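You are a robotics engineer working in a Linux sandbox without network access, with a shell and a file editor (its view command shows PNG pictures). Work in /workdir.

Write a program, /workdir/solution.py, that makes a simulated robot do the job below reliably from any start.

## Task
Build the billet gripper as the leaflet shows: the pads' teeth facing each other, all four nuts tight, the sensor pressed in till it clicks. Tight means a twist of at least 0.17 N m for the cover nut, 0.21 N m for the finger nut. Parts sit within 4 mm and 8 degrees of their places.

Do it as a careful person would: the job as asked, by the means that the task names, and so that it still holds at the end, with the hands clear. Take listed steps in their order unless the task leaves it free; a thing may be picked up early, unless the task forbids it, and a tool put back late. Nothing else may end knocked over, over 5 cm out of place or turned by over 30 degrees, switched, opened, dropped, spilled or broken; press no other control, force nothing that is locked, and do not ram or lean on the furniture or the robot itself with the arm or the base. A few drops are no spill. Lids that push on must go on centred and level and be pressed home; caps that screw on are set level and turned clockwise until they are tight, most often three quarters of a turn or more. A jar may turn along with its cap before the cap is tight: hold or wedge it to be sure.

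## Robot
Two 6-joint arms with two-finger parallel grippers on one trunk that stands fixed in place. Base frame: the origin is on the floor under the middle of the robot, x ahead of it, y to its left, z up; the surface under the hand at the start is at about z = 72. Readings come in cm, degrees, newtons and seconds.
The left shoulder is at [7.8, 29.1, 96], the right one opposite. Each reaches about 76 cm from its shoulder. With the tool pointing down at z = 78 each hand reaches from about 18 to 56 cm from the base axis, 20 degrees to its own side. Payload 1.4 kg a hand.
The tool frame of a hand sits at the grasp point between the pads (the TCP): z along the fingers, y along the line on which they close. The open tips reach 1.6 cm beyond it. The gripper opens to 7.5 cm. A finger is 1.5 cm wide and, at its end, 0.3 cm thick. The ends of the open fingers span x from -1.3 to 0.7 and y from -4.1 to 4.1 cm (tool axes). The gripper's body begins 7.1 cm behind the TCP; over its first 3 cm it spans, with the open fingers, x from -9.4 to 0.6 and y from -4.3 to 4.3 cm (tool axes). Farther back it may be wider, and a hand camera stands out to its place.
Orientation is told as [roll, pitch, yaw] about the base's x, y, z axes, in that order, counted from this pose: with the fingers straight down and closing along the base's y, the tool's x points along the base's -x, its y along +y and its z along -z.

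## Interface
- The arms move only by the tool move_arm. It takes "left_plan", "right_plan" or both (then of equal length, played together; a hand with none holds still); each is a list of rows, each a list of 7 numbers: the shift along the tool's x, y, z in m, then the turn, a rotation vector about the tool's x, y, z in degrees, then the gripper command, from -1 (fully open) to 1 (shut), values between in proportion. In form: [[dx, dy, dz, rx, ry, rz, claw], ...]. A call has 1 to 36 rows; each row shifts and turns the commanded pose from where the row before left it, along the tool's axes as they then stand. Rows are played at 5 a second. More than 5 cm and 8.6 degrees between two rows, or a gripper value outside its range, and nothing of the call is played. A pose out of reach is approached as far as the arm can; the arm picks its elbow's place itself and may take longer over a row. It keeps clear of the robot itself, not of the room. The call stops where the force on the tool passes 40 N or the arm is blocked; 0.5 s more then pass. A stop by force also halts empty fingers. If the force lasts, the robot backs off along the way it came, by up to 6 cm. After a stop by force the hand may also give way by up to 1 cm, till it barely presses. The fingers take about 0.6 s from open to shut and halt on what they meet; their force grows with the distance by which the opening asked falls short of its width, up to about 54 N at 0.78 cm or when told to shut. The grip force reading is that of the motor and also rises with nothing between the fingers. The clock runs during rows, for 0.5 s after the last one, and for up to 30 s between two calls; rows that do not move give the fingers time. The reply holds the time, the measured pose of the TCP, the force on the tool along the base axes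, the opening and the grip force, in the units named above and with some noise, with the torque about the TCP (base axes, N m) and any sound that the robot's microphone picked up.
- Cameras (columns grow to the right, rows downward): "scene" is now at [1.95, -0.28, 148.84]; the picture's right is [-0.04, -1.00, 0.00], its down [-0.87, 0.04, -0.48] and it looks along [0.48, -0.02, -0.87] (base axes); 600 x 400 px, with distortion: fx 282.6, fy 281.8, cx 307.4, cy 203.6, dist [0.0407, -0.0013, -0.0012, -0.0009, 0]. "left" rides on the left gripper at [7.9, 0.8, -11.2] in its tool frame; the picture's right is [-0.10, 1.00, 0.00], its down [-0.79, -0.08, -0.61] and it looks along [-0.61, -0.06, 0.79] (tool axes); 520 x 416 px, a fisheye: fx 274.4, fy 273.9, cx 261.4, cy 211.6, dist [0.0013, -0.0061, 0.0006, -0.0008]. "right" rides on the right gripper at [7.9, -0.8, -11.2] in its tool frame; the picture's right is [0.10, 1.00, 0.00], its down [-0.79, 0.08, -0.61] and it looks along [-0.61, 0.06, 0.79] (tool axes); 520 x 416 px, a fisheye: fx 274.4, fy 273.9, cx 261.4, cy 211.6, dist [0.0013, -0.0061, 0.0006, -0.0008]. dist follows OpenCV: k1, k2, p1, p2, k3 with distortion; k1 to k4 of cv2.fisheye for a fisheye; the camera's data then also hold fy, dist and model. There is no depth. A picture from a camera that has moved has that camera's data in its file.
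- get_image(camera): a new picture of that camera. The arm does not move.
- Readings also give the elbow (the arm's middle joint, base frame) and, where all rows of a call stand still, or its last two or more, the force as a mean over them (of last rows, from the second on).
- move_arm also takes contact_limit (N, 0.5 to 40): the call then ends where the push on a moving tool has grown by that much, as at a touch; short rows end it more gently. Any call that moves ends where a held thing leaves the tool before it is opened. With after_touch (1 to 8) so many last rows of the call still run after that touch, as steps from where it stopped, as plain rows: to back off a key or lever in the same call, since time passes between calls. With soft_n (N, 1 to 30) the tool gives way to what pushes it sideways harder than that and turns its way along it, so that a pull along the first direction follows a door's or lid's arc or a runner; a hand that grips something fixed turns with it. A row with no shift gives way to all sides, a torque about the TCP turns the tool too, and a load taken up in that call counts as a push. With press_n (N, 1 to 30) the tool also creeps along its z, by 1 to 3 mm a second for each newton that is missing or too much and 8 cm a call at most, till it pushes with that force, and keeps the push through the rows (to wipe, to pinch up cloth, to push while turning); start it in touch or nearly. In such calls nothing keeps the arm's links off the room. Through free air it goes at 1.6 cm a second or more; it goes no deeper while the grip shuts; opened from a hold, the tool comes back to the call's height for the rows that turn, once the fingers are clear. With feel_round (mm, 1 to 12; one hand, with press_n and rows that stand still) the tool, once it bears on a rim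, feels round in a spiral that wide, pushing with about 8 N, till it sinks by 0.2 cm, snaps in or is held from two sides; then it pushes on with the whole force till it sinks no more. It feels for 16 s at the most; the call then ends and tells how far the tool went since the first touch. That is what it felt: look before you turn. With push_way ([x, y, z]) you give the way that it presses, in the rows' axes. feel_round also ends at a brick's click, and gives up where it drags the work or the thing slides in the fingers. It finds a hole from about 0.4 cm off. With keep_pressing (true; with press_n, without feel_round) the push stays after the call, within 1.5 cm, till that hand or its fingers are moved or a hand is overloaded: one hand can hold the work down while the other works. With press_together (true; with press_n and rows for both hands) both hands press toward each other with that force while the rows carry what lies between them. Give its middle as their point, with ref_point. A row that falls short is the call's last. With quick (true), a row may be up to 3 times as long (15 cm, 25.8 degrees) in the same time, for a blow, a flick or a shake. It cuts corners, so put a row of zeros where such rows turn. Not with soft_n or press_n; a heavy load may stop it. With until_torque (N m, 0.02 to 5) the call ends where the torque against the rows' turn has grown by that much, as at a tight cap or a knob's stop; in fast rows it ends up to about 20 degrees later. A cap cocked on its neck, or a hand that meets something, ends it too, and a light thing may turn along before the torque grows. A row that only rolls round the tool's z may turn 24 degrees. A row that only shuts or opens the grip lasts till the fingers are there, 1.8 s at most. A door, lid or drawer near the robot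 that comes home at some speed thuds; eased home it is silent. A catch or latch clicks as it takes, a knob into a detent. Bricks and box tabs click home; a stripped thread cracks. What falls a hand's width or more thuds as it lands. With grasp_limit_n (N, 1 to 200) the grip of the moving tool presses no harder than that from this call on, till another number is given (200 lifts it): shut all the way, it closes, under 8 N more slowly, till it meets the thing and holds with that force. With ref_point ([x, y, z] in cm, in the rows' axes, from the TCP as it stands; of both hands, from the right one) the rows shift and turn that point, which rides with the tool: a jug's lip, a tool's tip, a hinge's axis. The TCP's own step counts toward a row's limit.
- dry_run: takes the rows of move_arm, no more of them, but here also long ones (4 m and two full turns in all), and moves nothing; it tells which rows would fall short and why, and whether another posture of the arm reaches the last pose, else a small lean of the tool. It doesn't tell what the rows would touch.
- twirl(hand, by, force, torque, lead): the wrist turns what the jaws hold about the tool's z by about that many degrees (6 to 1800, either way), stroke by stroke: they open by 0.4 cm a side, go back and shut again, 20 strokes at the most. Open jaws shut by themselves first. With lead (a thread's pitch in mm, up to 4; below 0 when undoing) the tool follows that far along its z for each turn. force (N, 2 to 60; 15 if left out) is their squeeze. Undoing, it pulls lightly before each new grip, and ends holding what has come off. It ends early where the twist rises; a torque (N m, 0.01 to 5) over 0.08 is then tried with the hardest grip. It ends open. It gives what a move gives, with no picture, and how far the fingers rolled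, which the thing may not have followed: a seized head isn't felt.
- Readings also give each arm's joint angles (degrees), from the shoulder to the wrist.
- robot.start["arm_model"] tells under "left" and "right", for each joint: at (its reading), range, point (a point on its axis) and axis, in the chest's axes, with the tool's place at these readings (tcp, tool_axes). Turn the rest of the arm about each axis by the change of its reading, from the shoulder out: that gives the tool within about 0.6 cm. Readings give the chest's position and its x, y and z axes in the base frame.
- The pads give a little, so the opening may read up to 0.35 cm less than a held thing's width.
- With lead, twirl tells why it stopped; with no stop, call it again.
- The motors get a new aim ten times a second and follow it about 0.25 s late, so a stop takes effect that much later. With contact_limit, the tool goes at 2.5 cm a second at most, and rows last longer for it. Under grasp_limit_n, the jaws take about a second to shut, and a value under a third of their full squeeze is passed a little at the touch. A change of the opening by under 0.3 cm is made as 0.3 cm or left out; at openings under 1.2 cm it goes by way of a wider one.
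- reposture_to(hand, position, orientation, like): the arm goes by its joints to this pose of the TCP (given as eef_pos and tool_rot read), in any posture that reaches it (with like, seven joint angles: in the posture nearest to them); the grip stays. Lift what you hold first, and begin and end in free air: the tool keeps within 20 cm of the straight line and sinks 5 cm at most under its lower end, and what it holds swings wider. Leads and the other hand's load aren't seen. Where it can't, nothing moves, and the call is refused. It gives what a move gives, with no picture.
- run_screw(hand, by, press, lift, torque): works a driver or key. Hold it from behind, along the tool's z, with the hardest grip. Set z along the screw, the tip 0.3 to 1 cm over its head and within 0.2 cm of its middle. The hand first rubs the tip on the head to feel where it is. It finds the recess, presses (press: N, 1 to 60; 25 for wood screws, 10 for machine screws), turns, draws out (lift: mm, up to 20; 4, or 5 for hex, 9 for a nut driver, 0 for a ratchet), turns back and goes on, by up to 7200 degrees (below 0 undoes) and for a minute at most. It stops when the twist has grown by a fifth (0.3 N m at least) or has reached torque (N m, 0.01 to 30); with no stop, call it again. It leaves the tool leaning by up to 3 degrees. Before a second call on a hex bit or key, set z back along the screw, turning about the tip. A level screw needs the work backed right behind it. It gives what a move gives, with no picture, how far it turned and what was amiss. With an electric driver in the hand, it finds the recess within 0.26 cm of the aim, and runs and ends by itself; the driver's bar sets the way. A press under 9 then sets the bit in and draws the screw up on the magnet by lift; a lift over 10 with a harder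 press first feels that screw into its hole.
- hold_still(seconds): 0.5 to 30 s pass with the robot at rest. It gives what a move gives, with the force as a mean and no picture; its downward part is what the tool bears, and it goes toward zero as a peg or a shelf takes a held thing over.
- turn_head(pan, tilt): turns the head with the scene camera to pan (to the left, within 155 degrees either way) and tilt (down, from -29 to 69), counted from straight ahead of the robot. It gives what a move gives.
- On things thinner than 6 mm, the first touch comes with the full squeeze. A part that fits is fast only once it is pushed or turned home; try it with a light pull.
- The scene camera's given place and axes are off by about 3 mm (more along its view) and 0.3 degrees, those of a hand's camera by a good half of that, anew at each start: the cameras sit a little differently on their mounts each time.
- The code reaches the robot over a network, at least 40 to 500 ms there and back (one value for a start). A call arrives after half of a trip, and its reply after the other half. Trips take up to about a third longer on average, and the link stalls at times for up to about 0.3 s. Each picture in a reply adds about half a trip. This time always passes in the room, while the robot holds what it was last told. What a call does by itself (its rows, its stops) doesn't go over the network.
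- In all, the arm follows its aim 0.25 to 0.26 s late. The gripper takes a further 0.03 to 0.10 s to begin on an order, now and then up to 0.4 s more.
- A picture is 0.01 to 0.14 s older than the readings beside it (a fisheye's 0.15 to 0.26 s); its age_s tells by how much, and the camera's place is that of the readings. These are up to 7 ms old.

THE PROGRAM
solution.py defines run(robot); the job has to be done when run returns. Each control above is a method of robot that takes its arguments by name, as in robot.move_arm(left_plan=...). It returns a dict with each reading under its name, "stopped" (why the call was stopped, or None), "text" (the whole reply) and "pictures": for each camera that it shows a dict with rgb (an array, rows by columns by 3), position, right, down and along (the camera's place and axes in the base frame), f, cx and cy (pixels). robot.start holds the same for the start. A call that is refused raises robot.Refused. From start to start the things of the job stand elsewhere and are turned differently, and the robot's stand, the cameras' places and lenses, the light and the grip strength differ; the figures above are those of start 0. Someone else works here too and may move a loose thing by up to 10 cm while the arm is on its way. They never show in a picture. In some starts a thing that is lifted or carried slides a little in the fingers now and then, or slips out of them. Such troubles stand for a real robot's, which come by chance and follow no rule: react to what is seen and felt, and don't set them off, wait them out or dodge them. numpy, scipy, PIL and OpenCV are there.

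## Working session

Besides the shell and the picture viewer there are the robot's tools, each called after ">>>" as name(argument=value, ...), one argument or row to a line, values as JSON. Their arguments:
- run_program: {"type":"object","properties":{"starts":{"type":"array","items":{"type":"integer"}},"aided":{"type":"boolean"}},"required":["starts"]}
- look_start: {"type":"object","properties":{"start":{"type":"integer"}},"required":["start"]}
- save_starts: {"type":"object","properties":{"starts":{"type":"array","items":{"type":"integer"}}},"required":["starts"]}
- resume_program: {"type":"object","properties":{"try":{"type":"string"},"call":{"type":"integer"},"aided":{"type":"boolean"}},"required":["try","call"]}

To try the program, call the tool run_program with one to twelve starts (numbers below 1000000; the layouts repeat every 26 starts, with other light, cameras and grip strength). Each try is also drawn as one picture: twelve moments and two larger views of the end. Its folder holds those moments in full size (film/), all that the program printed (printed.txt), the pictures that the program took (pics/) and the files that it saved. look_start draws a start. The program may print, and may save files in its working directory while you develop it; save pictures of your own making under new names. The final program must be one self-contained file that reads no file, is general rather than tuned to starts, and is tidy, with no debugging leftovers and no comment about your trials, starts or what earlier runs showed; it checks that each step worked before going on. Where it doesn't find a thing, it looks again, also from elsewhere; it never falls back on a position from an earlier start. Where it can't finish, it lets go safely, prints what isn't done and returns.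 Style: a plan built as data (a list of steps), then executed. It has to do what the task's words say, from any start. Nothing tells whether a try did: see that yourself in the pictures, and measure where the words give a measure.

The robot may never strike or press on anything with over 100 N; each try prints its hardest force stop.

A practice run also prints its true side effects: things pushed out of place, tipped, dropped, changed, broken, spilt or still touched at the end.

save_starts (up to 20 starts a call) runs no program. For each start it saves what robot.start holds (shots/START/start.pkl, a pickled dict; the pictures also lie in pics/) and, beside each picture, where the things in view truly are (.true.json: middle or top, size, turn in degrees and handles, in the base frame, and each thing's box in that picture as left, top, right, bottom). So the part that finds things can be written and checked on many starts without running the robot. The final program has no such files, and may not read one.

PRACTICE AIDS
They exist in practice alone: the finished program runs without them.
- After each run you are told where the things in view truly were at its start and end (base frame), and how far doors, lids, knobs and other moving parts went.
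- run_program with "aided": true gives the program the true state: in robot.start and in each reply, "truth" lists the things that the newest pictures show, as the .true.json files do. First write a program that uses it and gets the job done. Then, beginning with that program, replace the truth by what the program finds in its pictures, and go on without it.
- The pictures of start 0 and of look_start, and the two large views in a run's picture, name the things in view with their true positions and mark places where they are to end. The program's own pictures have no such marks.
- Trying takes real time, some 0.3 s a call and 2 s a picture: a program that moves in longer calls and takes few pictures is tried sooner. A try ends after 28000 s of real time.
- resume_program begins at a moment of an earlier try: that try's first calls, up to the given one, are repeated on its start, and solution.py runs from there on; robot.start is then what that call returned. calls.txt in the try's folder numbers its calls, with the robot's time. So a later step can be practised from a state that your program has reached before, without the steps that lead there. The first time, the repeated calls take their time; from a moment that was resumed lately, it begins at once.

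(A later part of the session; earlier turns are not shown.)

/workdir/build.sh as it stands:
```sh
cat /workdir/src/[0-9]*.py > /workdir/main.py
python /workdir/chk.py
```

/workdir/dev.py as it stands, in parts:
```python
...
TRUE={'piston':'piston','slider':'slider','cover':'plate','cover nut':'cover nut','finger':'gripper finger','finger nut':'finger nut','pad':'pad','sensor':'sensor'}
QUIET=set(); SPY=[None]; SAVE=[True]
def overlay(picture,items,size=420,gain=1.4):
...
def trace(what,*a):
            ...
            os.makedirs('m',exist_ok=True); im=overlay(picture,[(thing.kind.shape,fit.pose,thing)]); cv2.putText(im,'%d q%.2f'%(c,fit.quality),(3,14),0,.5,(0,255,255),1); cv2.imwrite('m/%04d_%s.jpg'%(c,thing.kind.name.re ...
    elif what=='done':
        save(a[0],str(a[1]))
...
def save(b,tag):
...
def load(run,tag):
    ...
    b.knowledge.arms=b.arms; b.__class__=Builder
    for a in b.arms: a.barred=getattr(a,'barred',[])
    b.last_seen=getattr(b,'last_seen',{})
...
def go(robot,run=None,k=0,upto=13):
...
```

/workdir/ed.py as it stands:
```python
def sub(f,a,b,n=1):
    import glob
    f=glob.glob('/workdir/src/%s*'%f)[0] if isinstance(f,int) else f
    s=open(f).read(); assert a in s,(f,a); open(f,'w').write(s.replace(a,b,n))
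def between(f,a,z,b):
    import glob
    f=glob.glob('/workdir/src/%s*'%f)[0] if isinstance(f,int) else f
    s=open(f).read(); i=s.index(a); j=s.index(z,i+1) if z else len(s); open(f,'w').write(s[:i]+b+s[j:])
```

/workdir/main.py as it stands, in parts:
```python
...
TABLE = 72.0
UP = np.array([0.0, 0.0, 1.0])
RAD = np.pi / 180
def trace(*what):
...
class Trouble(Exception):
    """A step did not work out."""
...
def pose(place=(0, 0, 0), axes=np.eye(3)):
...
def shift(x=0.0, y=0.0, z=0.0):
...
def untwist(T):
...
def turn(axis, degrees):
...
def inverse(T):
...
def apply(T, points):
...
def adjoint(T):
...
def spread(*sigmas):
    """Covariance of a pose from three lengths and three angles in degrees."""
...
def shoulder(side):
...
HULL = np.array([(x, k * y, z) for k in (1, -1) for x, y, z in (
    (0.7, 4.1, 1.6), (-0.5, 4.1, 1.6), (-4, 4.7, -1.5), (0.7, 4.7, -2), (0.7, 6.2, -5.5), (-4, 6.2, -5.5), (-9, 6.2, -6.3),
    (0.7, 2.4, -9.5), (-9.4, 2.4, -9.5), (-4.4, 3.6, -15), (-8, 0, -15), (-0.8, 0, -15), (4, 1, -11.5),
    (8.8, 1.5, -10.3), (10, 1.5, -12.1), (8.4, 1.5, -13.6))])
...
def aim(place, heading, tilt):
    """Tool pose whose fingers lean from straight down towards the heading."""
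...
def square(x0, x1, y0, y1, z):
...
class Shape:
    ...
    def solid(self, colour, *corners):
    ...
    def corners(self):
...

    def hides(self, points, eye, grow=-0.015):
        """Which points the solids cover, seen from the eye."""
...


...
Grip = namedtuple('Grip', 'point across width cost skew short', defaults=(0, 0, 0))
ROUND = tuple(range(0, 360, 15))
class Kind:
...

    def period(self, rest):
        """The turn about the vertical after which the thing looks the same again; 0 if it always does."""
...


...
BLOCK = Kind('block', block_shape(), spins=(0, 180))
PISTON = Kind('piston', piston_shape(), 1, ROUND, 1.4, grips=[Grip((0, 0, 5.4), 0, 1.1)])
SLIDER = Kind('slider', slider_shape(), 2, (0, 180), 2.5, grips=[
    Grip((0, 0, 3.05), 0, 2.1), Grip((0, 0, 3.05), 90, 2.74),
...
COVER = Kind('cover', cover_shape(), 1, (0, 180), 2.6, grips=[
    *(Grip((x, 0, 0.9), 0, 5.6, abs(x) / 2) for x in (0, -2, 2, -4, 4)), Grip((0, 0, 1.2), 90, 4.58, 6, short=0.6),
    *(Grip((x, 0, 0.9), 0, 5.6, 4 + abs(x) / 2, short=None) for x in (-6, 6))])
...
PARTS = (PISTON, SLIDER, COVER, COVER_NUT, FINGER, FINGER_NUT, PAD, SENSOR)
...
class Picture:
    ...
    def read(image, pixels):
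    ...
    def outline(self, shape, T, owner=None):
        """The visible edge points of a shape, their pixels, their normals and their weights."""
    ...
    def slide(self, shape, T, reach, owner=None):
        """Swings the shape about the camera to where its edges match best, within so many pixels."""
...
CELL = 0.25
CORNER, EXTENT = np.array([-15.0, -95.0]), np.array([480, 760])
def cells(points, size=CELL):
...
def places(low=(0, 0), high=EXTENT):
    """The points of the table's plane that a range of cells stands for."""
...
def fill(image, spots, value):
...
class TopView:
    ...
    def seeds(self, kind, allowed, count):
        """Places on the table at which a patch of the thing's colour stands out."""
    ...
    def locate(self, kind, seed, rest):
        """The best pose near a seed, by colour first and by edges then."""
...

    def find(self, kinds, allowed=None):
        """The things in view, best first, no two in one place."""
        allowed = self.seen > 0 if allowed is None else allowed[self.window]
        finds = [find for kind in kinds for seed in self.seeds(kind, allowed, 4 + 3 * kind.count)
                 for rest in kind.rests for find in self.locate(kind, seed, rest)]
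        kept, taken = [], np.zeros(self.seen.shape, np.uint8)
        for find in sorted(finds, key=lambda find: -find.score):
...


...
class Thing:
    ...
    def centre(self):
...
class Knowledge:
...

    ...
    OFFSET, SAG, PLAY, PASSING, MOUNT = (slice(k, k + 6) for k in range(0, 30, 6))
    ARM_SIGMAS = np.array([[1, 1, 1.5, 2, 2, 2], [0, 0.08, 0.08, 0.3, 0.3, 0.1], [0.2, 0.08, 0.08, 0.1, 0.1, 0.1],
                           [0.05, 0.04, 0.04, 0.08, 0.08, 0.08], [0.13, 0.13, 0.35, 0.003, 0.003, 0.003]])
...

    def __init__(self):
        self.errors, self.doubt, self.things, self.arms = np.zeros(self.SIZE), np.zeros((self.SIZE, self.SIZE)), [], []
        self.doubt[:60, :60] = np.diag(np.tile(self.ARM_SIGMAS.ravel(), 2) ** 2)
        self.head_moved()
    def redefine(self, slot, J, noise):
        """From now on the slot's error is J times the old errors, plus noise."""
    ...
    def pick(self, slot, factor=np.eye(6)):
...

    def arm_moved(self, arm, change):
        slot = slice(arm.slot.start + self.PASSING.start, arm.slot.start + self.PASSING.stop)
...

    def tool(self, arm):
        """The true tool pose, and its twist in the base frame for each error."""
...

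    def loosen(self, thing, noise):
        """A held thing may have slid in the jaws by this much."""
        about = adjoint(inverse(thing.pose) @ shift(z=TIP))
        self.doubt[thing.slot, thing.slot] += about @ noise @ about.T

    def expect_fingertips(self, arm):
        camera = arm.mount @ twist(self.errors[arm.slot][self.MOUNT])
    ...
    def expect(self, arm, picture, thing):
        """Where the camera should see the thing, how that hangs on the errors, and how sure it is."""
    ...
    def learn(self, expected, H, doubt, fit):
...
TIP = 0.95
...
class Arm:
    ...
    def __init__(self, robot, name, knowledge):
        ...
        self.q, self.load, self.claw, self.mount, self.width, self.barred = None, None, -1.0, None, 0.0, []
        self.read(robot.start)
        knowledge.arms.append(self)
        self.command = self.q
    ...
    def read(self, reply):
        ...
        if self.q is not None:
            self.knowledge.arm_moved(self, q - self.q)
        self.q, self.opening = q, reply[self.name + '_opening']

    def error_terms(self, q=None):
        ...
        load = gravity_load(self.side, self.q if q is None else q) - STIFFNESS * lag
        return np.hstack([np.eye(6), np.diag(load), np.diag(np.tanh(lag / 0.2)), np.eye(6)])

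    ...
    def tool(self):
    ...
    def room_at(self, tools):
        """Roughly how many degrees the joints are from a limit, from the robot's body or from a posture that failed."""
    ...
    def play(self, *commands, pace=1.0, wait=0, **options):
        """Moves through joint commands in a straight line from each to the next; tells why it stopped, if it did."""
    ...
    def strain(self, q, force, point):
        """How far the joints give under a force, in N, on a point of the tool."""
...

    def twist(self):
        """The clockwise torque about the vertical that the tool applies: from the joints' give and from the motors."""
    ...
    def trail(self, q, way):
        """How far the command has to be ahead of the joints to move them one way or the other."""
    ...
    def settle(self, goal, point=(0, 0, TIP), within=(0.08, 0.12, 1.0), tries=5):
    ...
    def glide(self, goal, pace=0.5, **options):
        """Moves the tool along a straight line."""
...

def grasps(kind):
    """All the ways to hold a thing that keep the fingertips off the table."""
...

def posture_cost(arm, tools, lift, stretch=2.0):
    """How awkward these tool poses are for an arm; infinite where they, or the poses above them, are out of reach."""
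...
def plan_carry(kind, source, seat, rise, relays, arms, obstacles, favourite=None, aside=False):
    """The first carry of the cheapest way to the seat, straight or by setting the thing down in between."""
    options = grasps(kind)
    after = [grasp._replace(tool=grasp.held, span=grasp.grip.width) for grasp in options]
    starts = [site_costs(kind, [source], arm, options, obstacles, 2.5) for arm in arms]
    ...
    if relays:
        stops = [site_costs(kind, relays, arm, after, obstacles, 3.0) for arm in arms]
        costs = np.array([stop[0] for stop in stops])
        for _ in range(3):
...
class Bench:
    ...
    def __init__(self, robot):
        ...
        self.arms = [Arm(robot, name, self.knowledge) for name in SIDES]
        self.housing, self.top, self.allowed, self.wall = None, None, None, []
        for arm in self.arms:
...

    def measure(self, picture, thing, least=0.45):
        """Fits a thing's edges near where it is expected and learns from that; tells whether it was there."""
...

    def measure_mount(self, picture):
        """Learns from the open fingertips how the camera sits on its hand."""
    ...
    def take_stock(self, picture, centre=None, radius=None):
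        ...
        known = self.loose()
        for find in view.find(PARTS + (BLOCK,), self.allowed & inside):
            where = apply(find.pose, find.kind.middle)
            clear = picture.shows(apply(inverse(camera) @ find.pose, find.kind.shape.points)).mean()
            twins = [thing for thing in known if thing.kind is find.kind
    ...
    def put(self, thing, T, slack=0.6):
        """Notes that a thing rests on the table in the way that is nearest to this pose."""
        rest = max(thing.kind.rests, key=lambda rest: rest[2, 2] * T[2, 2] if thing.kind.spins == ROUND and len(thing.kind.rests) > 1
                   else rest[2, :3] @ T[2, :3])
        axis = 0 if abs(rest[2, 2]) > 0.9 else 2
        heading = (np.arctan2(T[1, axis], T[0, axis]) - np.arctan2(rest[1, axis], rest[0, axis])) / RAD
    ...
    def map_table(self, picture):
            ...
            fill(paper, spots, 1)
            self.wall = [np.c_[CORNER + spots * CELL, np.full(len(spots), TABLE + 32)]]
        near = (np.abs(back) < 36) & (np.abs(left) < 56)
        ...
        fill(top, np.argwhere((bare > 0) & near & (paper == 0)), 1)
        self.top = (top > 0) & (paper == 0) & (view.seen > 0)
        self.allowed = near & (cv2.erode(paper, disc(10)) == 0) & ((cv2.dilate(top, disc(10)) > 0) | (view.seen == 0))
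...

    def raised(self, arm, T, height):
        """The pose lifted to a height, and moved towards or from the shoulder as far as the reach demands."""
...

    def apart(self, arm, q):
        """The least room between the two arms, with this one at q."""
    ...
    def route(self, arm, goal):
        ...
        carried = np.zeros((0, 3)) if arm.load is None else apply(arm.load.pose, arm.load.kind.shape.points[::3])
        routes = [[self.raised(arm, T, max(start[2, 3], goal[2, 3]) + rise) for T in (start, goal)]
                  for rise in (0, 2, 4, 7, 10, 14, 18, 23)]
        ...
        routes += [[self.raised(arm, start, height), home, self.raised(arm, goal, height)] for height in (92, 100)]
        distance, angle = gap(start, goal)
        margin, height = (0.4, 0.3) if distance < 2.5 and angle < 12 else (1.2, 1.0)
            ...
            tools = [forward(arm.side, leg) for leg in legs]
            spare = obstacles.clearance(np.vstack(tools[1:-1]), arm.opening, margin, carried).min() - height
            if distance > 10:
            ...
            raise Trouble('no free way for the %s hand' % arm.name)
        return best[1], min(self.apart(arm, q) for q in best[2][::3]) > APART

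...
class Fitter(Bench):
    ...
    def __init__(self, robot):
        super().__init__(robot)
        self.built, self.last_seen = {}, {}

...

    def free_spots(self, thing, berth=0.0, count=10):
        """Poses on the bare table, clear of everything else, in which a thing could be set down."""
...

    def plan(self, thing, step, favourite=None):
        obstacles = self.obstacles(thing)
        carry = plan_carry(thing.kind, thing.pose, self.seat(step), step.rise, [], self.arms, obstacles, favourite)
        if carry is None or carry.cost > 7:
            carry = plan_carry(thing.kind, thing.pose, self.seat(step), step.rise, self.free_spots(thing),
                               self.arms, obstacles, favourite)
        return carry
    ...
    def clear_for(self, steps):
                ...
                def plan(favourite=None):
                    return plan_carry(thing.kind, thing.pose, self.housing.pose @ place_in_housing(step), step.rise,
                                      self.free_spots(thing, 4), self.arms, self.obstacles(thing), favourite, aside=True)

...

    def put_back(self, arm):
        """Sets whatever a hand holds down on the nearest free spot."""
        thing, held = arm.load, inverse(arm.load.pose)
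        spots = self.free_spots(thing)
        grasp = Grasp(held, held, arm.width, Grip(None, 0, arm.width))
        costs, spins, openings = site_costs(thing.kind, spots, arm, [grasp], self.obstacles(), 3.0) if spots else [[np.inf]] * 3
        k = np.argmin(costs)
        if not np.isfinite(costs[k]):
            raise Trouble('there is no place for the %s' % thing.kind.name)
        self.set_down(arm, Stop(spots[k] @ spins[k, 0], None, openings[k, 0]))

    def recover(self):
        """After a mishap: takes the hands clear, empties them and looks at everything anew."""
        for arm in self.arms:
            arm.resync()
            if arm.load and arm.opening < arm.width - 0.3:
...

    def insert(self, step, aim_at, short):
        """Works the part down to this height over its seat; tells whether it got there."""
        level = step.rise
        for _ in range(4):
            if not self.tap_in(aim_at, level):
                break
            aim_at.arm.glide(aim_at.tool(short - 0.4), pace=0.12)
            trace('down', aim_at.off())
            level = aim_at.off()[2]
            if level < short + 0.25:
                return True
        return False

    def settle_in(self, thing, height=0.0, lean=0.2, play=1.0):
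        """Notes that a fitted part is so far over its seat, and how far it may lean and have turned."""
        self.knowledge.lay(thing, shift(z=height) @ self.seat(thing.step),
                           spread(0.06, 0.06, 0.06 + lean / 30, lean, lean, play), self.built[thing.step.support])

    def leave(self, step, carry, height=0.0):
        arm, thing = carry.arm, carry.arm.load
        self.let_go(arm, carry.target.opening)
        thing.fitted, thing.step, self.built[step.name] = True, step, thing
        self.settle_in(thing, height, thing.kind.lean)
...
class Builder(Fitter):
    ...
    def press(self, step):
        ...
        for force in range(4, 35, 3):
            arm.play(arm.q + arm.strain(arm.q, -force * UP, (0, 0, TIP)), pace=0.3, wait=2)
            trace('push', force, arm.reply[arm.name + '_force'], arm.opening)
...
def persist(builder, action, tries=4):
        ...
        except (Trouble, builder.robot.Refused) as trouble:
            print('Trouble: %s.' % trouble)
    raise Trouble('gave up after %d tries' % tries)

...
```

```bash
cd /workdir && cp -r src src_037 && cat > e1.py <<'E'
from ed import *
# ---- filter
between(4,"    ARM_SIGMAS =","    HEAD =","""    ARM_MEANS = np.array([[0] * 6, [0, 0.045, 0.025, 0.2, 0.2, 0], [-0.17, 0, 0, 0, 0, 0], [0] * 6, [0] * 6])
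    ARM_SIGMAS = np.array([[0.6, 0.8, 1, 2, 2, 2], [0, 0.03, 0.03, 0.15, 0.2, 0.05], [0.06, 0.02, 0.02, 0.03, 0.03, 0.03],
                           [0.085, 0.045, 0.055, 0.08, 0.095, 0.06], [0.13, 0.13, 0.35, 0.003, 0.003, 0.003]])
""")
sub(4,"        self.doubt[:60, :60] =","        self.errors[:60] = np.tile(self.ARM_MEANS.ravel(), 2)\n        self.doubt[:60, :60] =")
between(4,"    def arm_moved","    def tool(self, arm)","""    def passing(self, arm):
        return slice(arm.slot.start + self.PASSING.start, arm.slot.start + self.PASSING.stop)

    def arm_moved(self, arm, change):
        slot, kept = self.passing(arm), np.exp(-np.abs(change) / [1, 15, 15, 15, 15, 15] - np.abs(change).sum() / 90)
        self.errors[slot] *= kept
        self.redefine(slot, self.pick(slot, np.diag(kept)), np.diag((1 - kept ** 2) * self.ARM_SIGMAS[3] ** 2))

    def distrust(self, arm, factor):
        \"\"\"In this posture the arm is farther off than usual.\"\"\"
        self.doubt[self.passing(arm), self.passing(arm)] += np.diag((factor * self.ARM_SIGMAS[3]) ** 2)

""")
sub(4,"        self.read(robot.start)\n","        self.backlash = np.zeros(6)\n        self.read(robot.start)\n")
sub(4,"            self.knowledge.arm_moved(self, q - self.q)\n","""            change = q - self.q
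            self.knowledge.arm_moved(self, change)
            self.backlash = np.where(np.abs(change) > 3, 0.4 * np.sign(change), np.clip(self.backlash + change / 0.2, -1, 1))
""")
sub(4,"        return np.hstack([np.eye(6), np.diag(load), np.diag(np.tanh(lag / 0.2)), np.eye(6)])","""        play = 0.35 * np.tanh(lag / 0.2) + 0.65 * self.backlash * (q is None)
        return np.hstack([np.eye(6), np.diag(load), np.diag(play), np.eye(6)])""")
between(6,"    def measure(self","    def measure_mount",'''    def measure(self, picture, thing, least=0.45, trust=True):
        """Fits a thing's edges near where it is expected and learns from that; tells whether it was there."""
        self.screen(picture)
        shape = thing.kind.shape
        expected, H, doubt = self.knowledge.expect(picture.arm, picture, thing)
        points, pixels, _, weights = picture.outline(shape, expected, thing)
        if weights.sum() < 10:
            return None
        motion = picture.motion(expected, points, pixels)
        blur = np.sqrt(np.einsum('nij,jk,nik->n', motion, doubt, motion).mean())
        fits = [picture.fit(shape, expected, doubt, None, thing, (2.5, 1.5, 1, 0.7, 0.7)[2 if blur < 1.2 else 0:])]
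        if blur > 2 or fits[0].quality < 0.55:
            start = picture.slide(shape, expected, int(np.clip(3 * blur, 6, 45)), thing)
            fits.append(picture.fit(shape, expected, doubt, start, thing, (4, 2.5, 1.5, 1, 0.7, 0.7)[1 if blur < 6 else 0:]))
        fit = max(fits, key=lambda fit: fit.quality)
        away = untwist(inverse(expected) @ fit.pose)
        surprise = np.sqrt(away @ np.linalg.solve(doubt, away))
        trace('measure', picture, thing, fit, blur, surprise)
        if trust and picture.arm and fit.quality > 0.55 and surprise > 4.5 and thing in [self.housing] + self.loose():
            self.knowledge.distrust(picture.arm, surprise / 2)
            if thing is not self.housing:
                self.knowledge.loosen(thing, spread(0.1, 0.1, 0.1, 1, 1, 1))
            return self.measure(picture, thing, least, False)
        if fit.quality < least or surprise > 6:
            return False
        self.knowledge.learn(expected, H, doubt, fit)
        return True

''')
between(4,"    def loosen","    def expect_fingertips",'''    def loosen(self, thing, noise):
        """A thing may have moved by this much: about the fingertips if it is held, else about its middle."""
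        about = adjoint(inverse(thing.pose) @ shift(z=TIP) if thing.holder else pose(thing.kind.middle))
        self.doubt[thing.slot, thing.slot] += about @ noise @ about.T

''')
# ---- wall as a ramp, no finds on it
sub(6,"            self.wall = [np.c_[CORNER + spots * CELL, np.full(len(spots), TABLE + 32)]]","""            foot = np.c_[CORNER + spots * CELL, np.full(len(spots), TABLE + 2)]
            self.wall = [foot + k * (0.8 * self.housing.pose[:3, 0] + 2 * UP) for k in range(14)]""")
sub(6,"        self.top = (top > 0)","        self.paper = paper > 0\n        self.top = (top > 0)")
sub(6,"self.housing, self.top, self.allowed, self.wall = None, None, None, []","self.housing, self.top, self.paper, self.allowed, self.wall, self.last_seen = None, None, None, None, [], {}")
sub(7,"self.built, self.last_seen = {}, {}","self.built = {}")
sub(6,"        for find in view.find(PARTS + (BLOCK,), self.allowed & inside):\n            where = apply(find.pose, find.kind.middle)\n","""        fitted = [thing.kind for thing in self.knowledge.things if thing.fitted]
        kinds = [kind for kind in PARTS + (BLOCK,) if fitted.count(kind) < kind.count]
        for find in view.find(kinds, self.allowed & inside, self.last_seen):
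            where = apply(find.pose, find.kind.middle)
            if self.paper[tuple(np.clip(cells(where).astype(int), 0, EXTENT - 1))]:
                continue
""")
sub(3,'''    def find(self, kinds, allowed=None):
        """The things in view, best first, no two in one place."""''','''    def find(self, kinds, allowed=None, handled=()):
        """The things in view, best first, no two in one place. Kinds that were handled may have fallen over."""''')
sub(3,"""        finds = [find for kind in kinds for seed in self.seeds(kind, allowed, 4 + 3 * kind.count)
                 for rest in kind.rests for find in self.locate(kind, seed, rest)]
""","""        finds = [find._replace(score=find.score - 0.02 * k) for kind in kinds
                 for seed in self.seeds(kind, allowed, 4 + 3 * kind.count)
                 for k, rest in enumerate(kind.rests if kind in handled else kind.rests[:1])
                 for find in self.locate(kind, seed, rest)]
""")
between(6,"        rest = max(thing.kind.rests","        axis = 0","        rest = thing.kind.rests[thing.kind.attitude(T)]\n")
# ---- attitudes
sub(2,"    def period(self, rest):",'''    def attitude(self, T):
        """The number of the rest that is nearest to this pose."""
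        return int(np.argmax([max(rest[2, :3] @ (T @ turn('z', spin))[2, :3] for spin in self.spins) for rest in self.rests]))

    def way_up(self, T):
        """The rests through which the thing can be rolled from this pose to the usual one."""
        k = self.attitude(T)
        return [rest for rest in self.rests[:k + 1] if abs(np.cross(rest[2, :3], self.rests[k][2, :3])[2]) < 0.1]

    def period(self, rest):''')
sub(2,"1, ROUND, 1.4, grips=[Grip((0, 0, 5.4), 0, 1.1)])","1, ROUND, 1.4, [np.eye(4), turn('y', 97.7)], [Grip((0, 0, 5.4), 0, 1.1)])")
sub(2,"2, (0, 180), 2.5, grips=[","2, (0, 180), 2.5, [np.eye(4), turn('x', 90), turn('y', 90), turn('y', 119)], [")
sub(2,"    def hides(self",'''    def holds(self, points):
        """Which points lie inside a solid."""
        return np.any([(points @ solid.planes[:, :3].T + solid.planes[:, 3] < 0).all(1) for solid in self.solids], 0)

    def hides(self''')
between(5,"def grasps(kind)","def posture_cost",'''def grasps(kind, rests=None):
    """All the ways to hold a thing in these rests that keep the fingertips off the table."""
    rests, options = rests or kind.rests[:1], []
    flips = (0,) if len(kind.spins) > 1 and all(rest[2, 2] > 0.99 for rest in rests) else (0, 180)
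    for grip, flip, lean in product(kind.grips, flips, range(-180, 180, 5)):
        centred = pose(grip.point) @ turn('z', grip.across) @ aim((0, 0, 0), flip, lean) @ shift(z=-TIP)
        span, lifts = (grip.width + 2.4 * np.sin(abs(grip.skew) * RAD)) / np.cos(grip.skew * RAD), []
        for rest in rests:
            if not level(rest @ centred):
                continue
            lifts.append(max(0.14 - apply(rest @ centred, HAND[:TIP_POINTS, :3])[:, 2].min(), 0))
            held, pivot = inverse(rest) @ shift(z=lifts[-1]) @ rest @ centred, inverse(rest) @ pose(apply(rest, grip.point))
            fingers = apply(held, HAND[:, :3] + np.outer(HAND[:, 3], (0, grip.width / 2 + 0.1, 0)))
            if lifts[-1] < 0.9 and lifts[-1] not in lifts[:-1] and not kind.shape.holds(fingers).any():
                options.append(Grasp(pivot @ turn('z', grip.skew) @ inverse(pivot) @ held, held, min(span, 5.9), grip))
    return options


''')
sub(5,'''"""The first carry of the cheapest way to the seat, straight or by setting the thing down in between."""
    options = grasps(kind)''','''"""The first carry of the cheapest way to the seat, straight or by setting the thing down in between.
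    The relays are the poses in which it could be set down, in one list for each of its rests."""
    options = grasps(kind, kind.way_up(source))''')
sub(5,"        stops = [site_costs(kind, relays, arm, after, obstacles, 3.0) for arm in arms]\n        costs = np.array([stop[0] for stop in stops])","""        stops = [[np.concatenate(parts) for parts in zip(*(site_costs(kind, sites, arm, after, obstacles, 3.0) for sites in relays))]
                 for arm in arms]
        costs, relays = np.array([stop[0] for stop in stops]), sum(relays, [])""")
between(7,"    def free_spots","    def plan(",'''    def free_spots(self, thing, rests, berth=0.0, count=10):
        """For each rest: poses on the bare table, clear of everything else, in which a thing could be set down."""
        kind = thing.kind
        taken = np.zeros(EXTENT, np.uint8)
        for other in self.knowledge.things:
            if other is not thing and other.holder is None:
                fill(taken, cells(apply(other.pose, other.kind.shape.corners())), 1)
        fill(taken, cells(apply(self.housing.pose, square(-9.5 - berth, 5.5 + berth, -12 - berth, 12 + berth, 0))), 1)
        width = cv2.distanceTransform((self.top & (taken == 0)).astype(np.uint8), cv2.DIST_L2, 5) * CELL
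        points = places()[::4, ::4].reshape(-1, 3)
        spare = width[::4, ::4].ravel() - np.linalg.norm(np.ptp(apply(rests[-1], kind.shape.corners()), axis=0)[:2]) / 2
        reach = np.array([np.linalg.norm((points - shoulder(arm.side))[:, :2], axis=1) for arm in self.arms])
        merit = np.minimum(spare, 4) - 0.15 * np.abs(reach.min(0) - 38) - 0.3 * np.maximum(reach.max(0) - 54, 0) * (reach.max(0) < 66)
        merit[(spare < 1.5) | (points[:, 0] < 22)] = -np.inf
        spots = []
        while len(spots) < count / len(rests) ** 0.5 and np.isfinite(merit.max()):
            spots.append(points[merit.argmax()])
            merit[np.linalg.norm(points - spots[-1], axis=1) < 8] = -np.inf
        return [[shift(*spot[:2], self.housing.pose[2, 3]) @ turn('z', heading) @ rest
                 for spot in spots for heading in range(0, kind.period(rest), 20) or [0]] for rest in rests if spots]

''')
sub(7,"step.rise, self.free_spots(thing),\n                               self.arms, obstacles, favourite)","step.rise,\n                               self.free_spots(thing, thing.kind.way_up(thing.pose)), self.arms, obstacles, favourite)")
sub(7,"self.free_spots(thing, 4), self.arms","self.free_spots(thing, thing.kind.rests[:1], 4), self.arms")
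between(7,"    def put_back","    def recover",'''    def put_back(self, arm):
        """Sets whatever a hand holds down on a free spot."""
        thing, held, options = arm.load, inverse(arm.load.pose), []
        grasp = Grasp(shift(z=0.0) @ held, held, arm.width, Grip(None, 0, arm.width))
        for spots in self.free_spots(thing, thing.kind.rests, count=25):
            raised = [shift(z=0.4) @ spot for spot in spots]
            costs, spins, openings = site_costs(thing.kind, raised, arm, [grasp], self.obstacles(), 3.0)
            options += [(cost + 2 * thing.kind.attitude(spot) + np.linalg.norm(spot[:3, 3] - thing.centre()) / 30,
                         Stop(spot @ spin, None, opening))
                        for cost, spot, spin, opening in zip(costs[:, 0], spots, spins[:, 0], openings[:, 0]) if np.isfinite(cost)]
        if not options:
            raise Trouble('there is no place for the %s' % thing.kind.name)
        self.set_down(arm, min(options, key=lambda option: option[0])[1])

''')
sub(7,"Grasp(shift(z=0.0) @ held,","Grasp(held,")
# ---- routes
between(6,"    def raised","    def apart",'''    def raised(self, arm, T, height, nearer=0.0):
        """The pose lifted to a height, and moved towards or from the shoulder as far as the reach demands."""
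        inward = shoulder(arm.side)[:2] - T[:2, 3]
        options = np.array([shift(*((nearer + back) * inward / np.linalg.norm(inward)), max(height - T[2, 3], 0)) @ T
                            for back in sorted(np.arange(-12, 20, 0.5), key=abs)])
        return next(iter(options[arm.room_at(options) > 1.5]), T)

''')
between(6,"        routes = [[self.raised","        distance, angle",'''        top, home = max(start[2, 3], goal[2, 3]), aim(shoulder(arm.side) + (28, 0, 4), 0, 10)
        ways = [(top + rise, nearer, []) for rise in (0, 2, 4, 7, 10, 14, 18, 23) for nearer in (0, 4)[:1 + (rise > 3)]]
        routes = ([self.raised(arm, start, height, nearer), *via, self.raised(arm, goal, height, nearer)]
                  for height, nearer, via in ways + [(92, 0, [home]), (100, 0, [home]), (96, 6, [home])])
''')
between(6,"            spare = obstacles.clearance(np.vstack","        return best[1]",'''            middle, free = np.vstack(tools[1:-1]), arm.room_at(np.vstack(tools))
            lowest = (middle[:, 2] @ np.c_[np.vstack([HULL, carried]), np.ones(len(HULL) + len(carried))].T).min()
            ends = [obstacles.clearance(leg, arm.opening, 0.2, carried) for leg in (tools[0], tools[-1][::-1])]
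            faults = [height - obstacles.clearance(middle, arm.opening, margin, carried).min(),
                      (TABLE + 7.5 - lowest) / 12 * (distance > 10),
                      (min(free[0], free[-1], 1.5) - free.min() - 0.5) / 2,
                      *(min(heights[0], 0.3) - heights.min() - 0.2 for heights in ends),
                      0.2 - obstacles.clearance(middle, arm.opening, 0.2, carried).min()]
            fault = max(0.7 * np.tanh(faults[0] / 2), *faults[1:])
            trace('route', faults)
            if best is None or fault < best[0]:
                best = fault, corners, np.vstack(legs)
            if fault <= 0:
                break
        if best is None or best[0] > 0.8:
            raise Trouble('no free way for the %s hand' % arm.name)
''')
sub(9,"            print('Trouble: %s.' % trouble)","            print('Trouble: %s.' % trouble)\n            trace('trouble', builder)")
sub('dev.py',"    elif what=='done':","    elif what=='route': ROUTE.append(a[0]); del ROUTE[:-18]\n    elif what=='trouble': save(a[0],'t%d'%c); traceback.print_exc(limit=-4,file=sys.stdout) if 'free way' in str(sys.exc_info()[1]) else 0\n    elif what=='done':")
sub('dev.py',"QUIET=set();","ROUTE=[]; QUIET=set();")
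sub('dev.py',"    for a in b.arms: a.barred=getattr(a,'barred',[])","    for a in b.arms: a.barred=getattr(a,'barred',[]); a.backlash=getattr(a,'backlash',np.zeros(6))\n    if not hasattr(b,'paper'): b.paper=np.zeros(EXTENT,bool)")
E
python e1.py && sh build.sh && cat chk.py && python - <<'E'
from main import *
import importlib.util,subprocess
subprocess.run('cat src_037/[0-9]*.py > /tmp/old.py',shell=True); import sys; sys.path.insert(0,'/tmp'); import old
for k,o in zip(PARTS,old.PARTS):
    G=grasps(k); O=old.grasps(o); print(k.name,len(G),len(O),len(grasps(k,k.rests)))
    for g in k.grips[:7]:
        t=[round(float(tilt_of(k.rests[0]@x.held))) for x in G if x.grip==g]; print('   ',g,(min(t),max(t),len(t)) if t else None)
E
```

```text
import ast,sys,builtins
src=open('/workdir/main.py').read(); t=ast.parse(src)
names=set(dir(builtins))
for n in ast.walk(t):
    if isinstance(n,(ast.FunctionDef,ast.ClassDef)): names.add(n.name)
    if isinstance(n,ast.Name) and isinstance(n.ctx,ast.Store): names.add(n.id)
    if isinstance(n,ast.arg): names.add(n.arg)
    if isinstance(n,ast.alias): names.add(n.asname or n.name)
    if isinstance(n,ast.ExceptHandler) and n.name: names.add(n.name)
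attrs={n.attr for n in ast.walk(t) if isinstance(n,ast.Attribute) and isinstance(n.ctx,ast.Store)}|names
for n in ast.walk(t):
    if isinstance(n,ast.Name) and n.id not in names: print('undefined',n.id,n.lineno)
    if isinstance(n,ast.Attribute) and isinstance(n.value,ast.Name) and n.value.id in('self','arm','thing','bench') and n.attr not in attrs: print('attr?',n.value.id,n.attr,n.lineno)
piston 24 24 85
    Grip(point=(0, 0, 5.4), across=0, width=1.1, cost=0, skew=0, short=0) (-40, 75, 24)
slider 336 336 699
    Grip(point=(0, 0, 3.05), across=0, width=2.1, cost=0, skew=0, short=0) (-40, 75, 24)
    Grip(point=(0, 0, 3.05), across=90, width=2.74, cost=0, skew=0, short=0) (-40, 75, 24)
    Grip(point=(0, 0, 5.2), across=0, width=0.72, cost=2, skew=0, short=None) (-40, 75, 24)
    Grip(point=(0, 0, 5.2), across=15, width=0.72, cost=2, skew=0, short=None) (-40, 75, 24)
    Grip(point=(0, 0, 5.2), across=30, width=0.72, cost=2, skew=0, short=None) (-40, 75, 24)
    Grip(point=(0, 0, 5.2), across=45, width=0.72, cost=2, skew=0, short=None) (-40, 75, 24)
    Grip(point=(0, 0, 5.2), across=60, width=0.72, cost=2, skew=0, short=None) (-40, 75, 24)
cover 160 192 160
    Grip(point=(0, 0, 0.9), across=0, width=5.6, cost=0.0, skew=0, short=0) (-40, 75, 24)
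    Grip(point=(-2, 0, 0.9), across=0, width=5.6, cost=1.0, skew=0, short=0) (-35, 75, 23)
    Grip(point=(2, 0, 0.9), across=0, width=5.6, cost=1.0, skew=0, short=0) (-40, 75, 24)
    Grip(point=(-4, 0, 0.9), across=0, width=5.6, cost=2.0, skew=0, short=0) (-35, 75, 23)
    Grip(point=(4, 0, 0.9), across=0, width=5.6, cost=2.0, skew=0, short=0) (-40, 75, 22)
    Grip(point=(0, 0, 1.2), across=90, width=4.58, cost=6, skew=0, short=0.6) None
    Grip(point=(-6, 0, 0.9), across=0, width=5.6, cost=7.0, skew=0, short=None) (-35, 75, 23)
cover nut 24 24 24
    Grip(point=(0, 0, 1.05), across=0, width=2.4, cost=0, skew=0, short=0) (-40, 75, 24)
finger 344 432 344
    Grip(point=(0, 3.96, 0.95), across=90, width=2.78, cost=0, skew=0, short=0) (-40, 75, 48)
    Grip(point=(0, 0.2, 0.95), across=90, width=2.16, cost=0, skew=0, short=None) (-40, 75, 38)
    Grip(point=(0, 0.2, 0.95), across=90, width=2.16, cost=4.0, skew=-40, short=None) (-40, 75, 38)
    Grip(point=(0, 0.2, 0.95), across=90, width=2.16, cost=3.0, skew=-20, short=None) (-40, 75, 38)
    Grip(point=(0, 0.2, 0.95), across=90, width=2.16, cost=3.0, skew=20, short=None) (-40, 75, 38)
    Grip(point=(0, 0.2, 0.95), across=90, width=2.16, cost=4.0, skew=40, short=None) (-40, 75, 38)
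    Grip(point=(0, -2.74, 1.45), across=-30, width=0.46, cost=6, skew=0, short=None) (-40, 75, 29)
finger nut 24 24 24
    Grip(point=(0, 0, 1.05), across=0, width=3.2, cost=0, skew=0, short=0) (-40, 75, 24)
pad 480 480 480
    Grip(point=(0, 0, 1.0), across=90, width=3.0, cost=0, skew=0, short=0) (-40, 75, 48)
    Grip(point=(-0.2, 0, 1.0), across=0, width=3.4, cost=0.3, skew=0, short=0) (-40, 75, 48)
    Grip(point=(0, 0, 1.0), across=90, width=3.0, cost=3.5, skew=-30, short=None) (-40, 75, 48)
    Grip(point=(0, 0, 1.0), across=90, width=3.0, cost=2.75, skew=-15, short=None) (-40, 75, 48)
    Grip(point=(0, 0, 1.0), across=90, width=3.0, cost=2.75, skew=15, short=None) (-40, 75, 48)
    Grip(point=(0, 0, 1.0), across=90, width=3.0, cost=3.5, skew=30, short=None) (-40, 75, 48)
    Grip(point=(0, 0, 1.0), across=0, width=3.4, cost=3.5, skew=-30, short=None) (-40, 75, 48)
sensor 210 235 210
    Grip(point=(0, 0, 3.3), across=0, width=1.42, cost=0, skew=0, short=0) (-41, 74, 42)
    Grip(point=(0, 0, 3.3), across=0, width=1.42, cost=4.25, skew=-45, short=None) (-41, 74, 42)
    Grip(point=(0, 0, 3.3), across=0, width=1.42, cost=3.25, skew=-25, short=None) (-41, 74, 42)
    Grip(point=(0, 0, 3.3), across=0, width=1.42, cost=3.25, skew=25, short=None) (-41, 74, 42)
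    Grip(point=(0, 0, 3.3), across=0, width=1.42, cost=4.25, skew=45, short=None) (-41, 74, 42)
```

```bash
cd /workdir && grep -n "" runs/037_start3/log.txt | sed -n '1,75p' | cut -c1-170 | grep -v stock; grep -h "down \[" runs/037_start4/log.txt
```

```text
1:  #19 l sees housing q0.73 n576 blur 2.1 surprise 4.1
2:  #21 l sees housing q0.76 n503 blur 2.8 surprise 4.1
3:  #23 l sees housing q0.68 n360 blur 1.3 surprise 4.9
4:== saved 0 at call 43 time 99.0 real 47
6:#45 carry slider right 9.74 relay Grip(point=(0, 0, 5.2), across=120, width=0.72, cost=2, skew=0, short=None) 65.03 65.0
7:#56 pick miss [-0.06 -0.07 -0.08 -0.27  0.28 -0.24]
8:#57 closed 0.66 0.72
9:   #60 move_arm: ['stopped in row 6 (right hand): the held thing left the tool; the commanded pose is now the measured one']
10:Trouble: the right hand was stopped on its way: stopped in row 6 (right hand): the held thing left the tool; the commanded pose is now the measured one.
11:#70 carry slider right 9.28 relay Grip(point=(0, 0, 5.2), across=120, width=0.72, cost=2, skew=0, short=None) 60.04 60.0
12:#80 pick miss [ 0.01 -0.02  0.05 -0.46 -0.22 -0.71]
13:#81 closed 0.66 0.72
14:#95 carry sensor left 8.02 relay Grip(point=(0, 0, 3.3), across=0, width=1.42, cost=0, skew=0, short=0) 14.0 14.0
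15:  #97 l sees housing q0.76 n264 blur 1.4 surprise 4.5
16:#102 pick miss [ 0.12 -0.02  0.13 -0.66  0.06  0.14]
17:#103 closed 1.25 1.42
18:  #105 l sees housing q0.75 n285 blur 1.9 surprise 4.6
19:  #105 l sees sensor(held) q0.67 n64 blur 1.6 surprise 4.6
20:  #107 l sees housing q0.74 n248 blur 1.2 surprise 4.4
21:  #114 l sees housing q0.72 n306 blur 1.0 surprise 4.7
22:#114 carry piston left -0.12 final Grip(point=(0, 0, 5.4), across=0, width=1.1, cost=0, skew=0, short=0) 30.03 29.98
23:  #116 l sees housing q0.70 n384 blur 1.0 surprise 4.5
24:#121 pick miss [-0.01 -0.02  0.05  0.15 -0.07  0.03]
25:#122 closed 1.1 1.1
26:#126 hover [ 0.01  0.06  4.65  0.01 -0.23  0.02]
27:#128 witness [ 0.01  0.05  4.65  0.16  0.04 -0.08]
28:#129 lower [ 0.24  0.02  4.43 -0.06 -0.39  0.1 ]
29:  #130 l sees housing q0.74 n519 blur 0.9 surprise 3.9
30:#130 own [ 0.19 -0.05  4.42 -0.06 -0.45 -0.  ]
31:#131 witness [ 0.18 -0.04  4.43  0.02 -0.32  0.  ]
32:#133 tap [0. 0.] [0.03 0.03 0.03] [ 0.08 -0.18 -0.1 ] [-0.05 -0.12  3.22  0.39  0.44 -0.1 ]
33:#134 down [-0.04 -0.1   1.72  0.08 -0.02 -0.1 ]
34:#143 tap [0. 0.] [-0.08  0.1   0.03] [ 0.13 -0.14 -0.05] [-0.17  0.01  0.83 -0.11  0.62 -0.05]
35:#144 down [-0.06 -0.07 -0.23 -0.03  0.44 -0.01]
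36:  #148 l sees housing q0.74 n548 blur 1.4 surprise 4.1
37:Done: piston.
38:== saved 1 at call 148 time 289.1 real 142
39:   TRUE wedge piston [55.9, 4.0, 78.2] 93.0 0
40:#150 carry slider left -0.08 final Grip(point=(0, 0, 3.05), across=90, width=2.74, cost=0, skew=0, short=0) 25.03 24.95
41:#157 pick miss [ 0.05 -0.07 -0.03 -0.29  0.39 -0.18]
42:#158 closed 2.73 2.74
43:  #162 l sees slider(held) q0.31 n273 blur 1.4 surprise 3.9
44:  #162 l sees slider(held) q0.69 n245 blur 2.5 surprise 5.2
45:#162 hover [-0.57 -0.37  2.58 -0.35  3.94  0.07]
46:  #163 r sees slider(held) q0.63 n81 blur 1.0 surprise 4.0
47:#163 witness [-0.23 -0.39  2.33 -0.34  3.92  0.03]
48:#164 lower [-0.3   0.03  2.02  0.22  0.46 -0.02]
49:#165 own [-0.29 -0.02  2.06  0.07  0.8   0.01]
50:#166 witness [-0.26 -0.02  2.04  0.07  0.81 -0.05]
51:#172 tap [0. 0.] [ 0.08 -0.01  0.24] [ 0.25 -0.16  0.26] [ 0.23 -0.15  1.87  0.09 -0.33  0.26]
52:#177 tap [-0.04  0.04] [-0.01  0.07  0.42] [0.18 0.27 0.71] [-0.1   0.4   1.11  1.07  0.85  0.71]
53:#178 down [-0.05 -0.36 -0.04  0.18  0.04 -0.13]
54:  #182 l sees slider q0.59 n126 blur 1.9 surprise 4.0
55:Done: left slider.
56:== saved 2 at call 182 time 337.1 real 164
57:   TRUE jaw slider [55.8, 7.7, 79.4] 90.0 0
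58:   TRUE jaw slider [70.6, -16.5, 74.8] 92.0 0
59:#184 carry slider right 2.71 final Grip(point=(0, 0, 3.05), across=90, width=2.74, cost=0, skew=0, short=0) 45.01 44.94
60:#193 pick miss [ 0.13 -0.02  0.2  -0.49 -0.58 -0.44]
61:#194 closed 2.73 2.74
62:#200 hover [-0.2   0.04  2.9  -0.03  0.56 -0.  ]
63:#202 witness [-0.18  0.01  2.81 -0.13  0.57  0.03]
64:#203 lower [-0.07 -0.    2.82  0.    0.37 -0.01]
65:  #204 r sees housing q0.70 n496 blur 0.6 surprise 5.9
66:#204 own [-0.09  0.06  2.83  0.02  0.34 -0.1 ]
67:  #205 l sees housing q0.69 n381 blur 0.3 surprise 7.3
68:#205 witness [-0.04  0.07  2.82  0.06  0.27 -0.07]
69:#211 tap [0. 0.] [-0.01 -0.01 -0.06] [-0.01  0.08 -0.05] [ 0.01  0.1   2.06 -0.05  0.8  -0.05]
70:#217 tap [-0.04  0.04] [-0.08 -0.   -0.31] [-0.19  0.04 -0.37] [-0.18  0.06  2.03 -0.14  0.9  -0.37]
71:#224 tap [ 0.01 -0.08] [-0.03 -0.12 -0.12] [-0.12  0.04 -0.08] [-0.1   0.06  2.07 -0.69  0.66 -0.08]
72:#229 tap [0.06 0.08] [ 0.02  0.1  -0.09] [ 0.17 -0.03 -0.42] [ 0.07 -0.1   1.58 -0.93  0.55 -0.42]
73:#230 down [ 0.13  0.03  0.9  -0.44 -0.31 -0.28]
74:#238 tap [0. 0.] [-0.06 -0.06 -0.39] [-0.03  0.05 -0.35] [ 0.02  0.08  1.08 -0.46 -0.15 -0.35]
75:#241 tap [-0.04  0.04] [ 0.    0.01 -0.34] [-0.01  0.07 -0.29] [ 0.02  0.09  1.01 -0.39 -0.06 -0.29]
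#87 down [ 0.04 -0.03  0.07  0.06 -0.06 -0.07]
#156 down [ 0.08  0.08  0.16  0.03 -0.47 -0.08]
#183 down [ 0.06 -0.01  0.03  0.01 -0.17 -0.32]
#236 down [ 0.06  0.1  -0.05  0.21  0.21  0.19]
#611 down [ 0.07 -0.14  0.01 -0.47  0.11 -0.36]
#641 down [ 0.07  0.01 -0.02 -0.15 -0.1   0.02]
#1100 down [-0.09 -0.1  -0.13 -0.12  0.15 -0.02]
#1180 down [-0.1   0.02 -0.12 -0.06  0.74  0.03]
#1208 down [ 0.08  0.03  0.06  0.13 -0.03  0.11]
```

```bash
cd /workdir && cat > e1.py <<'E'
from ed import *
between(2,"    def holds(self","    def hides",'''    def holds(self, points):
        """Which points lie inside a solid, and not in one of its holes."""
        inside = np.zeros(len(points), bool)
        for solid in self.solids:
            within = (points @ solid.planes[:, :3].T + solid.planes[:, 3] < 0).all(1)
            for corners, _ in solid.marks:
                within &= ((points < corners.min(0)) | (points > corners.max(0)))[:, :2].any(1)
            inside |= within
        return inside

''')
sub(4,"    def twist(self):",'''    def push(self, force, point=(0, 0, TIP)):
        """Leans with a point of the tool on what it touches."""
        self.play(self.q + self.trail(self.q, 0) + self.strain(self.q, force, point), pace=0.3, wait=2)

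    def twist(self):''')
sub(8,"arm.play(arm.q + arm.strain(arm.q, -force * UP, (0, 0, TIP)), pace=0.3, wait=2)","arm.push(-force * UP)")
between(7,"    def insert","    def settle_in",'''    def insert(self, step, aim_at, short):
        """Works the part down to this height over its seat; tells whether it got there."""
        arm, level = aim_at.arm, step.rise
        for _ in range(4):
            if not self.tap_in(aim_at, level):
                break
            arm.glide(aim_at.tool(short - 0.4), pace=0.12)
            trace('down', aim_at.off())
            for force in ((0, 0, -4), (-1.5, 0, -5), (1.5, 0, -5)):
                if aim_at.off()[2] > short + 0.25:
                    arm.push(self.housing.pose[:3, :3] @ force, aim_at.nose())
                    trace('pushed', aim_at.off())
            level = aim_at.off()[2]
            if level < short + 0.25:
                if np.linalg.norm(aim_at.off()[:2]) > 0.2:
                    arm.play(arm.q + arm.trail(arm.q, 0))
                    arm.settle(aim_at.tool(level), aim_at.nose(), (0.12, 0.3, 2), tries=3)
                    trace('centred', aim_at.off())
                return True
        return False

''')
E
python e1.py && sh build.sh && python - <<'E'
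from main import *
print([round(float(tilt_of(x.held))) for x in grasps(COVER) if x.grip.across==90])
E
cat > solution.py <<'E'
import sys; sys.path.insert(0,'/workdir')
from dev import *
def run(robot):
    go(robot,'037_start3',2,4)
E
```

```text
[-10, -5, 0, 5, 10, 15, 20, 25, 30, 35, 40, 45, 50, 55, 60, 65]
```

>>> resume_program(
  try="037_start3",
  call=182,
  aided=true,
)

```text
start 3: the program ran to its end; ended at 524 s after 111 calls; force stops 0; side effects: none; picture: runs/040_start3/film.png
truly, at the start (base frame, cm): wedge piston middle [45.3, 18.2, 75.4], turned 107.0 degrees; cover plate middle [57.9, 32.5, 72.5], turned -64.0 degrees; jaw slider middle [71.9, -1.2, 74.8], turned 99.0 degrees; gripper finger middle [37.8, 22.4, 72.8], turned -34.0 degrees; toothed pad middle [64.5, -33.0, 72.8], turned -13.0 degrees; jaw slider middle [70.6, -16.5, 74.8], turned 92.0 degrees; gripper finger middle [67.5, 13.3, 72.8], turned 31.0 degrees; toothed pad middle [55.2, -13.2, 72.8], turned 101.0 degrees; cover nut middle [38.1, 2.1, 72.7], turned 152.0 degrees; finger nut middle [34.1, -21.4, 72.7], turned -177.0 degrees; cover nut middle [47.7, -17.5, 72.7], turned -34.0 degrees; finger nut middle [44.6, -26.3, 72.7], turned 42.0 degrees; jaw sensor middle [44.6, -2.0, 72.8], turned -144.0 degrees; short billet middle [44.8, -52.5, 73.6], turned -87.0 degrees; short billet middle [44.8, -61.0, 73.6], turned -94.0 degrees; short billet middle [57.8, -52.5, 73.6], turned 88.0 degrees
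truly, at the end (base frame, cm): wedge piston middle [55.8, 4.0, 78.2], turned 95.0 degrees; cover plate middle [55.9, 4.0, 79.1], turned 90.0 degrees; jaw slider middle [55.8, 7.8, 79.4], turned 90.0 degrees; gripper finger middle [37.8, 22.4, 72.8], turned -34.0 degrees; toothed pad middle [64.5, -33.0, 72.8], turned -13.0 degrees; jaw slider middle [55.8, 0.0, 79.4], turned 90.0 degrees; gripper finger middle [67.5, 13.3, 72.8], turned 31.0 degrees; toothed pad middle [55.2, -13.2, 72.8], turned 101.0 degrees; cover nut middle [38.1, 2.1, 72.7], turned 152.0 degrees; finger nut middle [34.1, -21.4, 72.7], turned -177.0 degrees; cover nut middle [47.7, -17.5, 72.7], turned -34.0 degrees; finger nut middle [44.6, -26.3, 72.7], turned 42.0 degrees; jaw sensor middle [35.8, -6.5, 72.8], turned -151.0 degrees; leaflet middle [85.9, 10.7, 85.3], turned -90.0 degrees
#184 carry slider right 2.71 final Grip(point=(0, 0, 3.05), across=90, width=2.74, cost=0, skew=0, short=0) 45.02 44.94
#192 pick miss [-0.16  0.    0.11 -0.4   0.2  -0.14]
#193 closed 2.73 2.74
#199 hover [-0.13 -0.23  2.93 -0.34  0.84 -0.05]
#201 witness [-0.15 -0.19  2.88 -0.36  0.78 -0.03]
#202 lower [-0.02 -0.13  2.52  0.06  0.21  0.01]
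#203 own [-0.01 -0.17  2.52 -0.05  0.03 -0.22]
#204 witness [-0.   -0.17  2.52 -0.06  0.   -0.22]
#211 tap [0. 0.] [ 0.07 -0.17 -0.15] [ 0.15  0.03 -0.16] [ 0.   -0.08  1.4  -0.05  0.41 -0.16]
#212 down [ 0.07 -0.04  0.12  0.04  0.32 -0.19]
== saved 3 at call 216 time 395.2 real 99
   TRUE jaw slider [55.8, 7.7, 79.4] 90.0 0
   TRUE jaw slider [55.8, 0.0, 79.4] 90.0 0
  #218 l sees cover q0.77 n382 blur 14.0 surprise 7.5
#218 carry cover left 13.68 relay Grip(point=(0, 0, 1.2), across=90, width=4.58, cost=6, skew=0, short=0.6) 15.76 15.0
  #220 l sees housing q0.73 n18 blur 1.8 surprise 5.5
#227 pick miss [-0.05 -0.06  0.07  0.29  0.19 -0.09]
#228 closed 4.53 4.58
  #230 l sees housing q0.79 n18 blur 1.4 surprise 3.9
  #239 l sees housing q0.74 n247 blur 1.3 surprise 7.9
#239 carry cover left 4.17 final Grip(point=(0, 0, 0.9), across=0, width=5.6, cost=0.0, skew=0, short=0) 40.07 40.05
  #241 l sees housing q0.77 n34 blur 1.7 surprise 5.2
#248 pick miss [-0.12 -0.02  0.03  0.35 -0.22 -0.05]
#249 closed 5.57 5.6
#255 hover [0.14 0.38 4.24 0.92 0.03 0.49]
#257 witness [0.13 0.53 4.18 1.23 0.09 0.51]
#258 lower [ 0.33  0.13  4.07  0.21 -0.67  0.41]
#259 own [ 0.35  0.1   4.11  0.19 -0.78  0.38]
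#260 witness [ 0.35  0.13  4.09  0.28 -0.73  0.4 ]
#265 tap [0. 0.] [0.   0.02 0.12] [ 0.3  -0.08  0.19] [ 0.15 -0.03  2.99 -0.08  0.17  0.19]
#266 down [ 0.82 -0.68  2.96 -2.75 -1.85  0.11]
#267 pushed [ 0.58 -0.49  2.95 -2.28 -1.22  0.23]
#268 pushed [ 0.51 -0.47  2.97 -2.19 -0.76  0.44]
#269 pushed [ 0.86 -0.22  2.93 -1.52 -1.11  0.79]
#277 tap [0. 0.] [-0.   -0.02 -0.15] [ 0.3  -0.11 -0.19] [ 0.18 -0.06  2.49  0.3  -0.8  -0.19]
#278 down [ 0.5  -0.34  1.87 -0.5  -1.23  0.06]
#279 pushed [ 0.44 -0.27  1.9  -0.35 -1.11  0.1 ]
#280 pushed [-0.01 -0.02  1.69  0.3   0.09  0.16]
#281 pushed [ 0.17  0.17  0.81  1.16 -0.16  0.13]
#286 tap [0. 0.] [-0.03  0.01 -0.  ] [ 0.22 -0.08 -0.15] [ 0.06 -0.02  0.28  0.7   0.44 -0.15]
#287 down [ 0.11 -0.23 -0.02  0.05 -0.14 -0.16]
#289 centred [ 0.06 -0.12  0.04  0.24 -0.09 -0.03]
== saved 4 at call 293 time 523.1 real 150
   TRUE cover plate [55.9, 4.0, 79.1] 90.0 0
```

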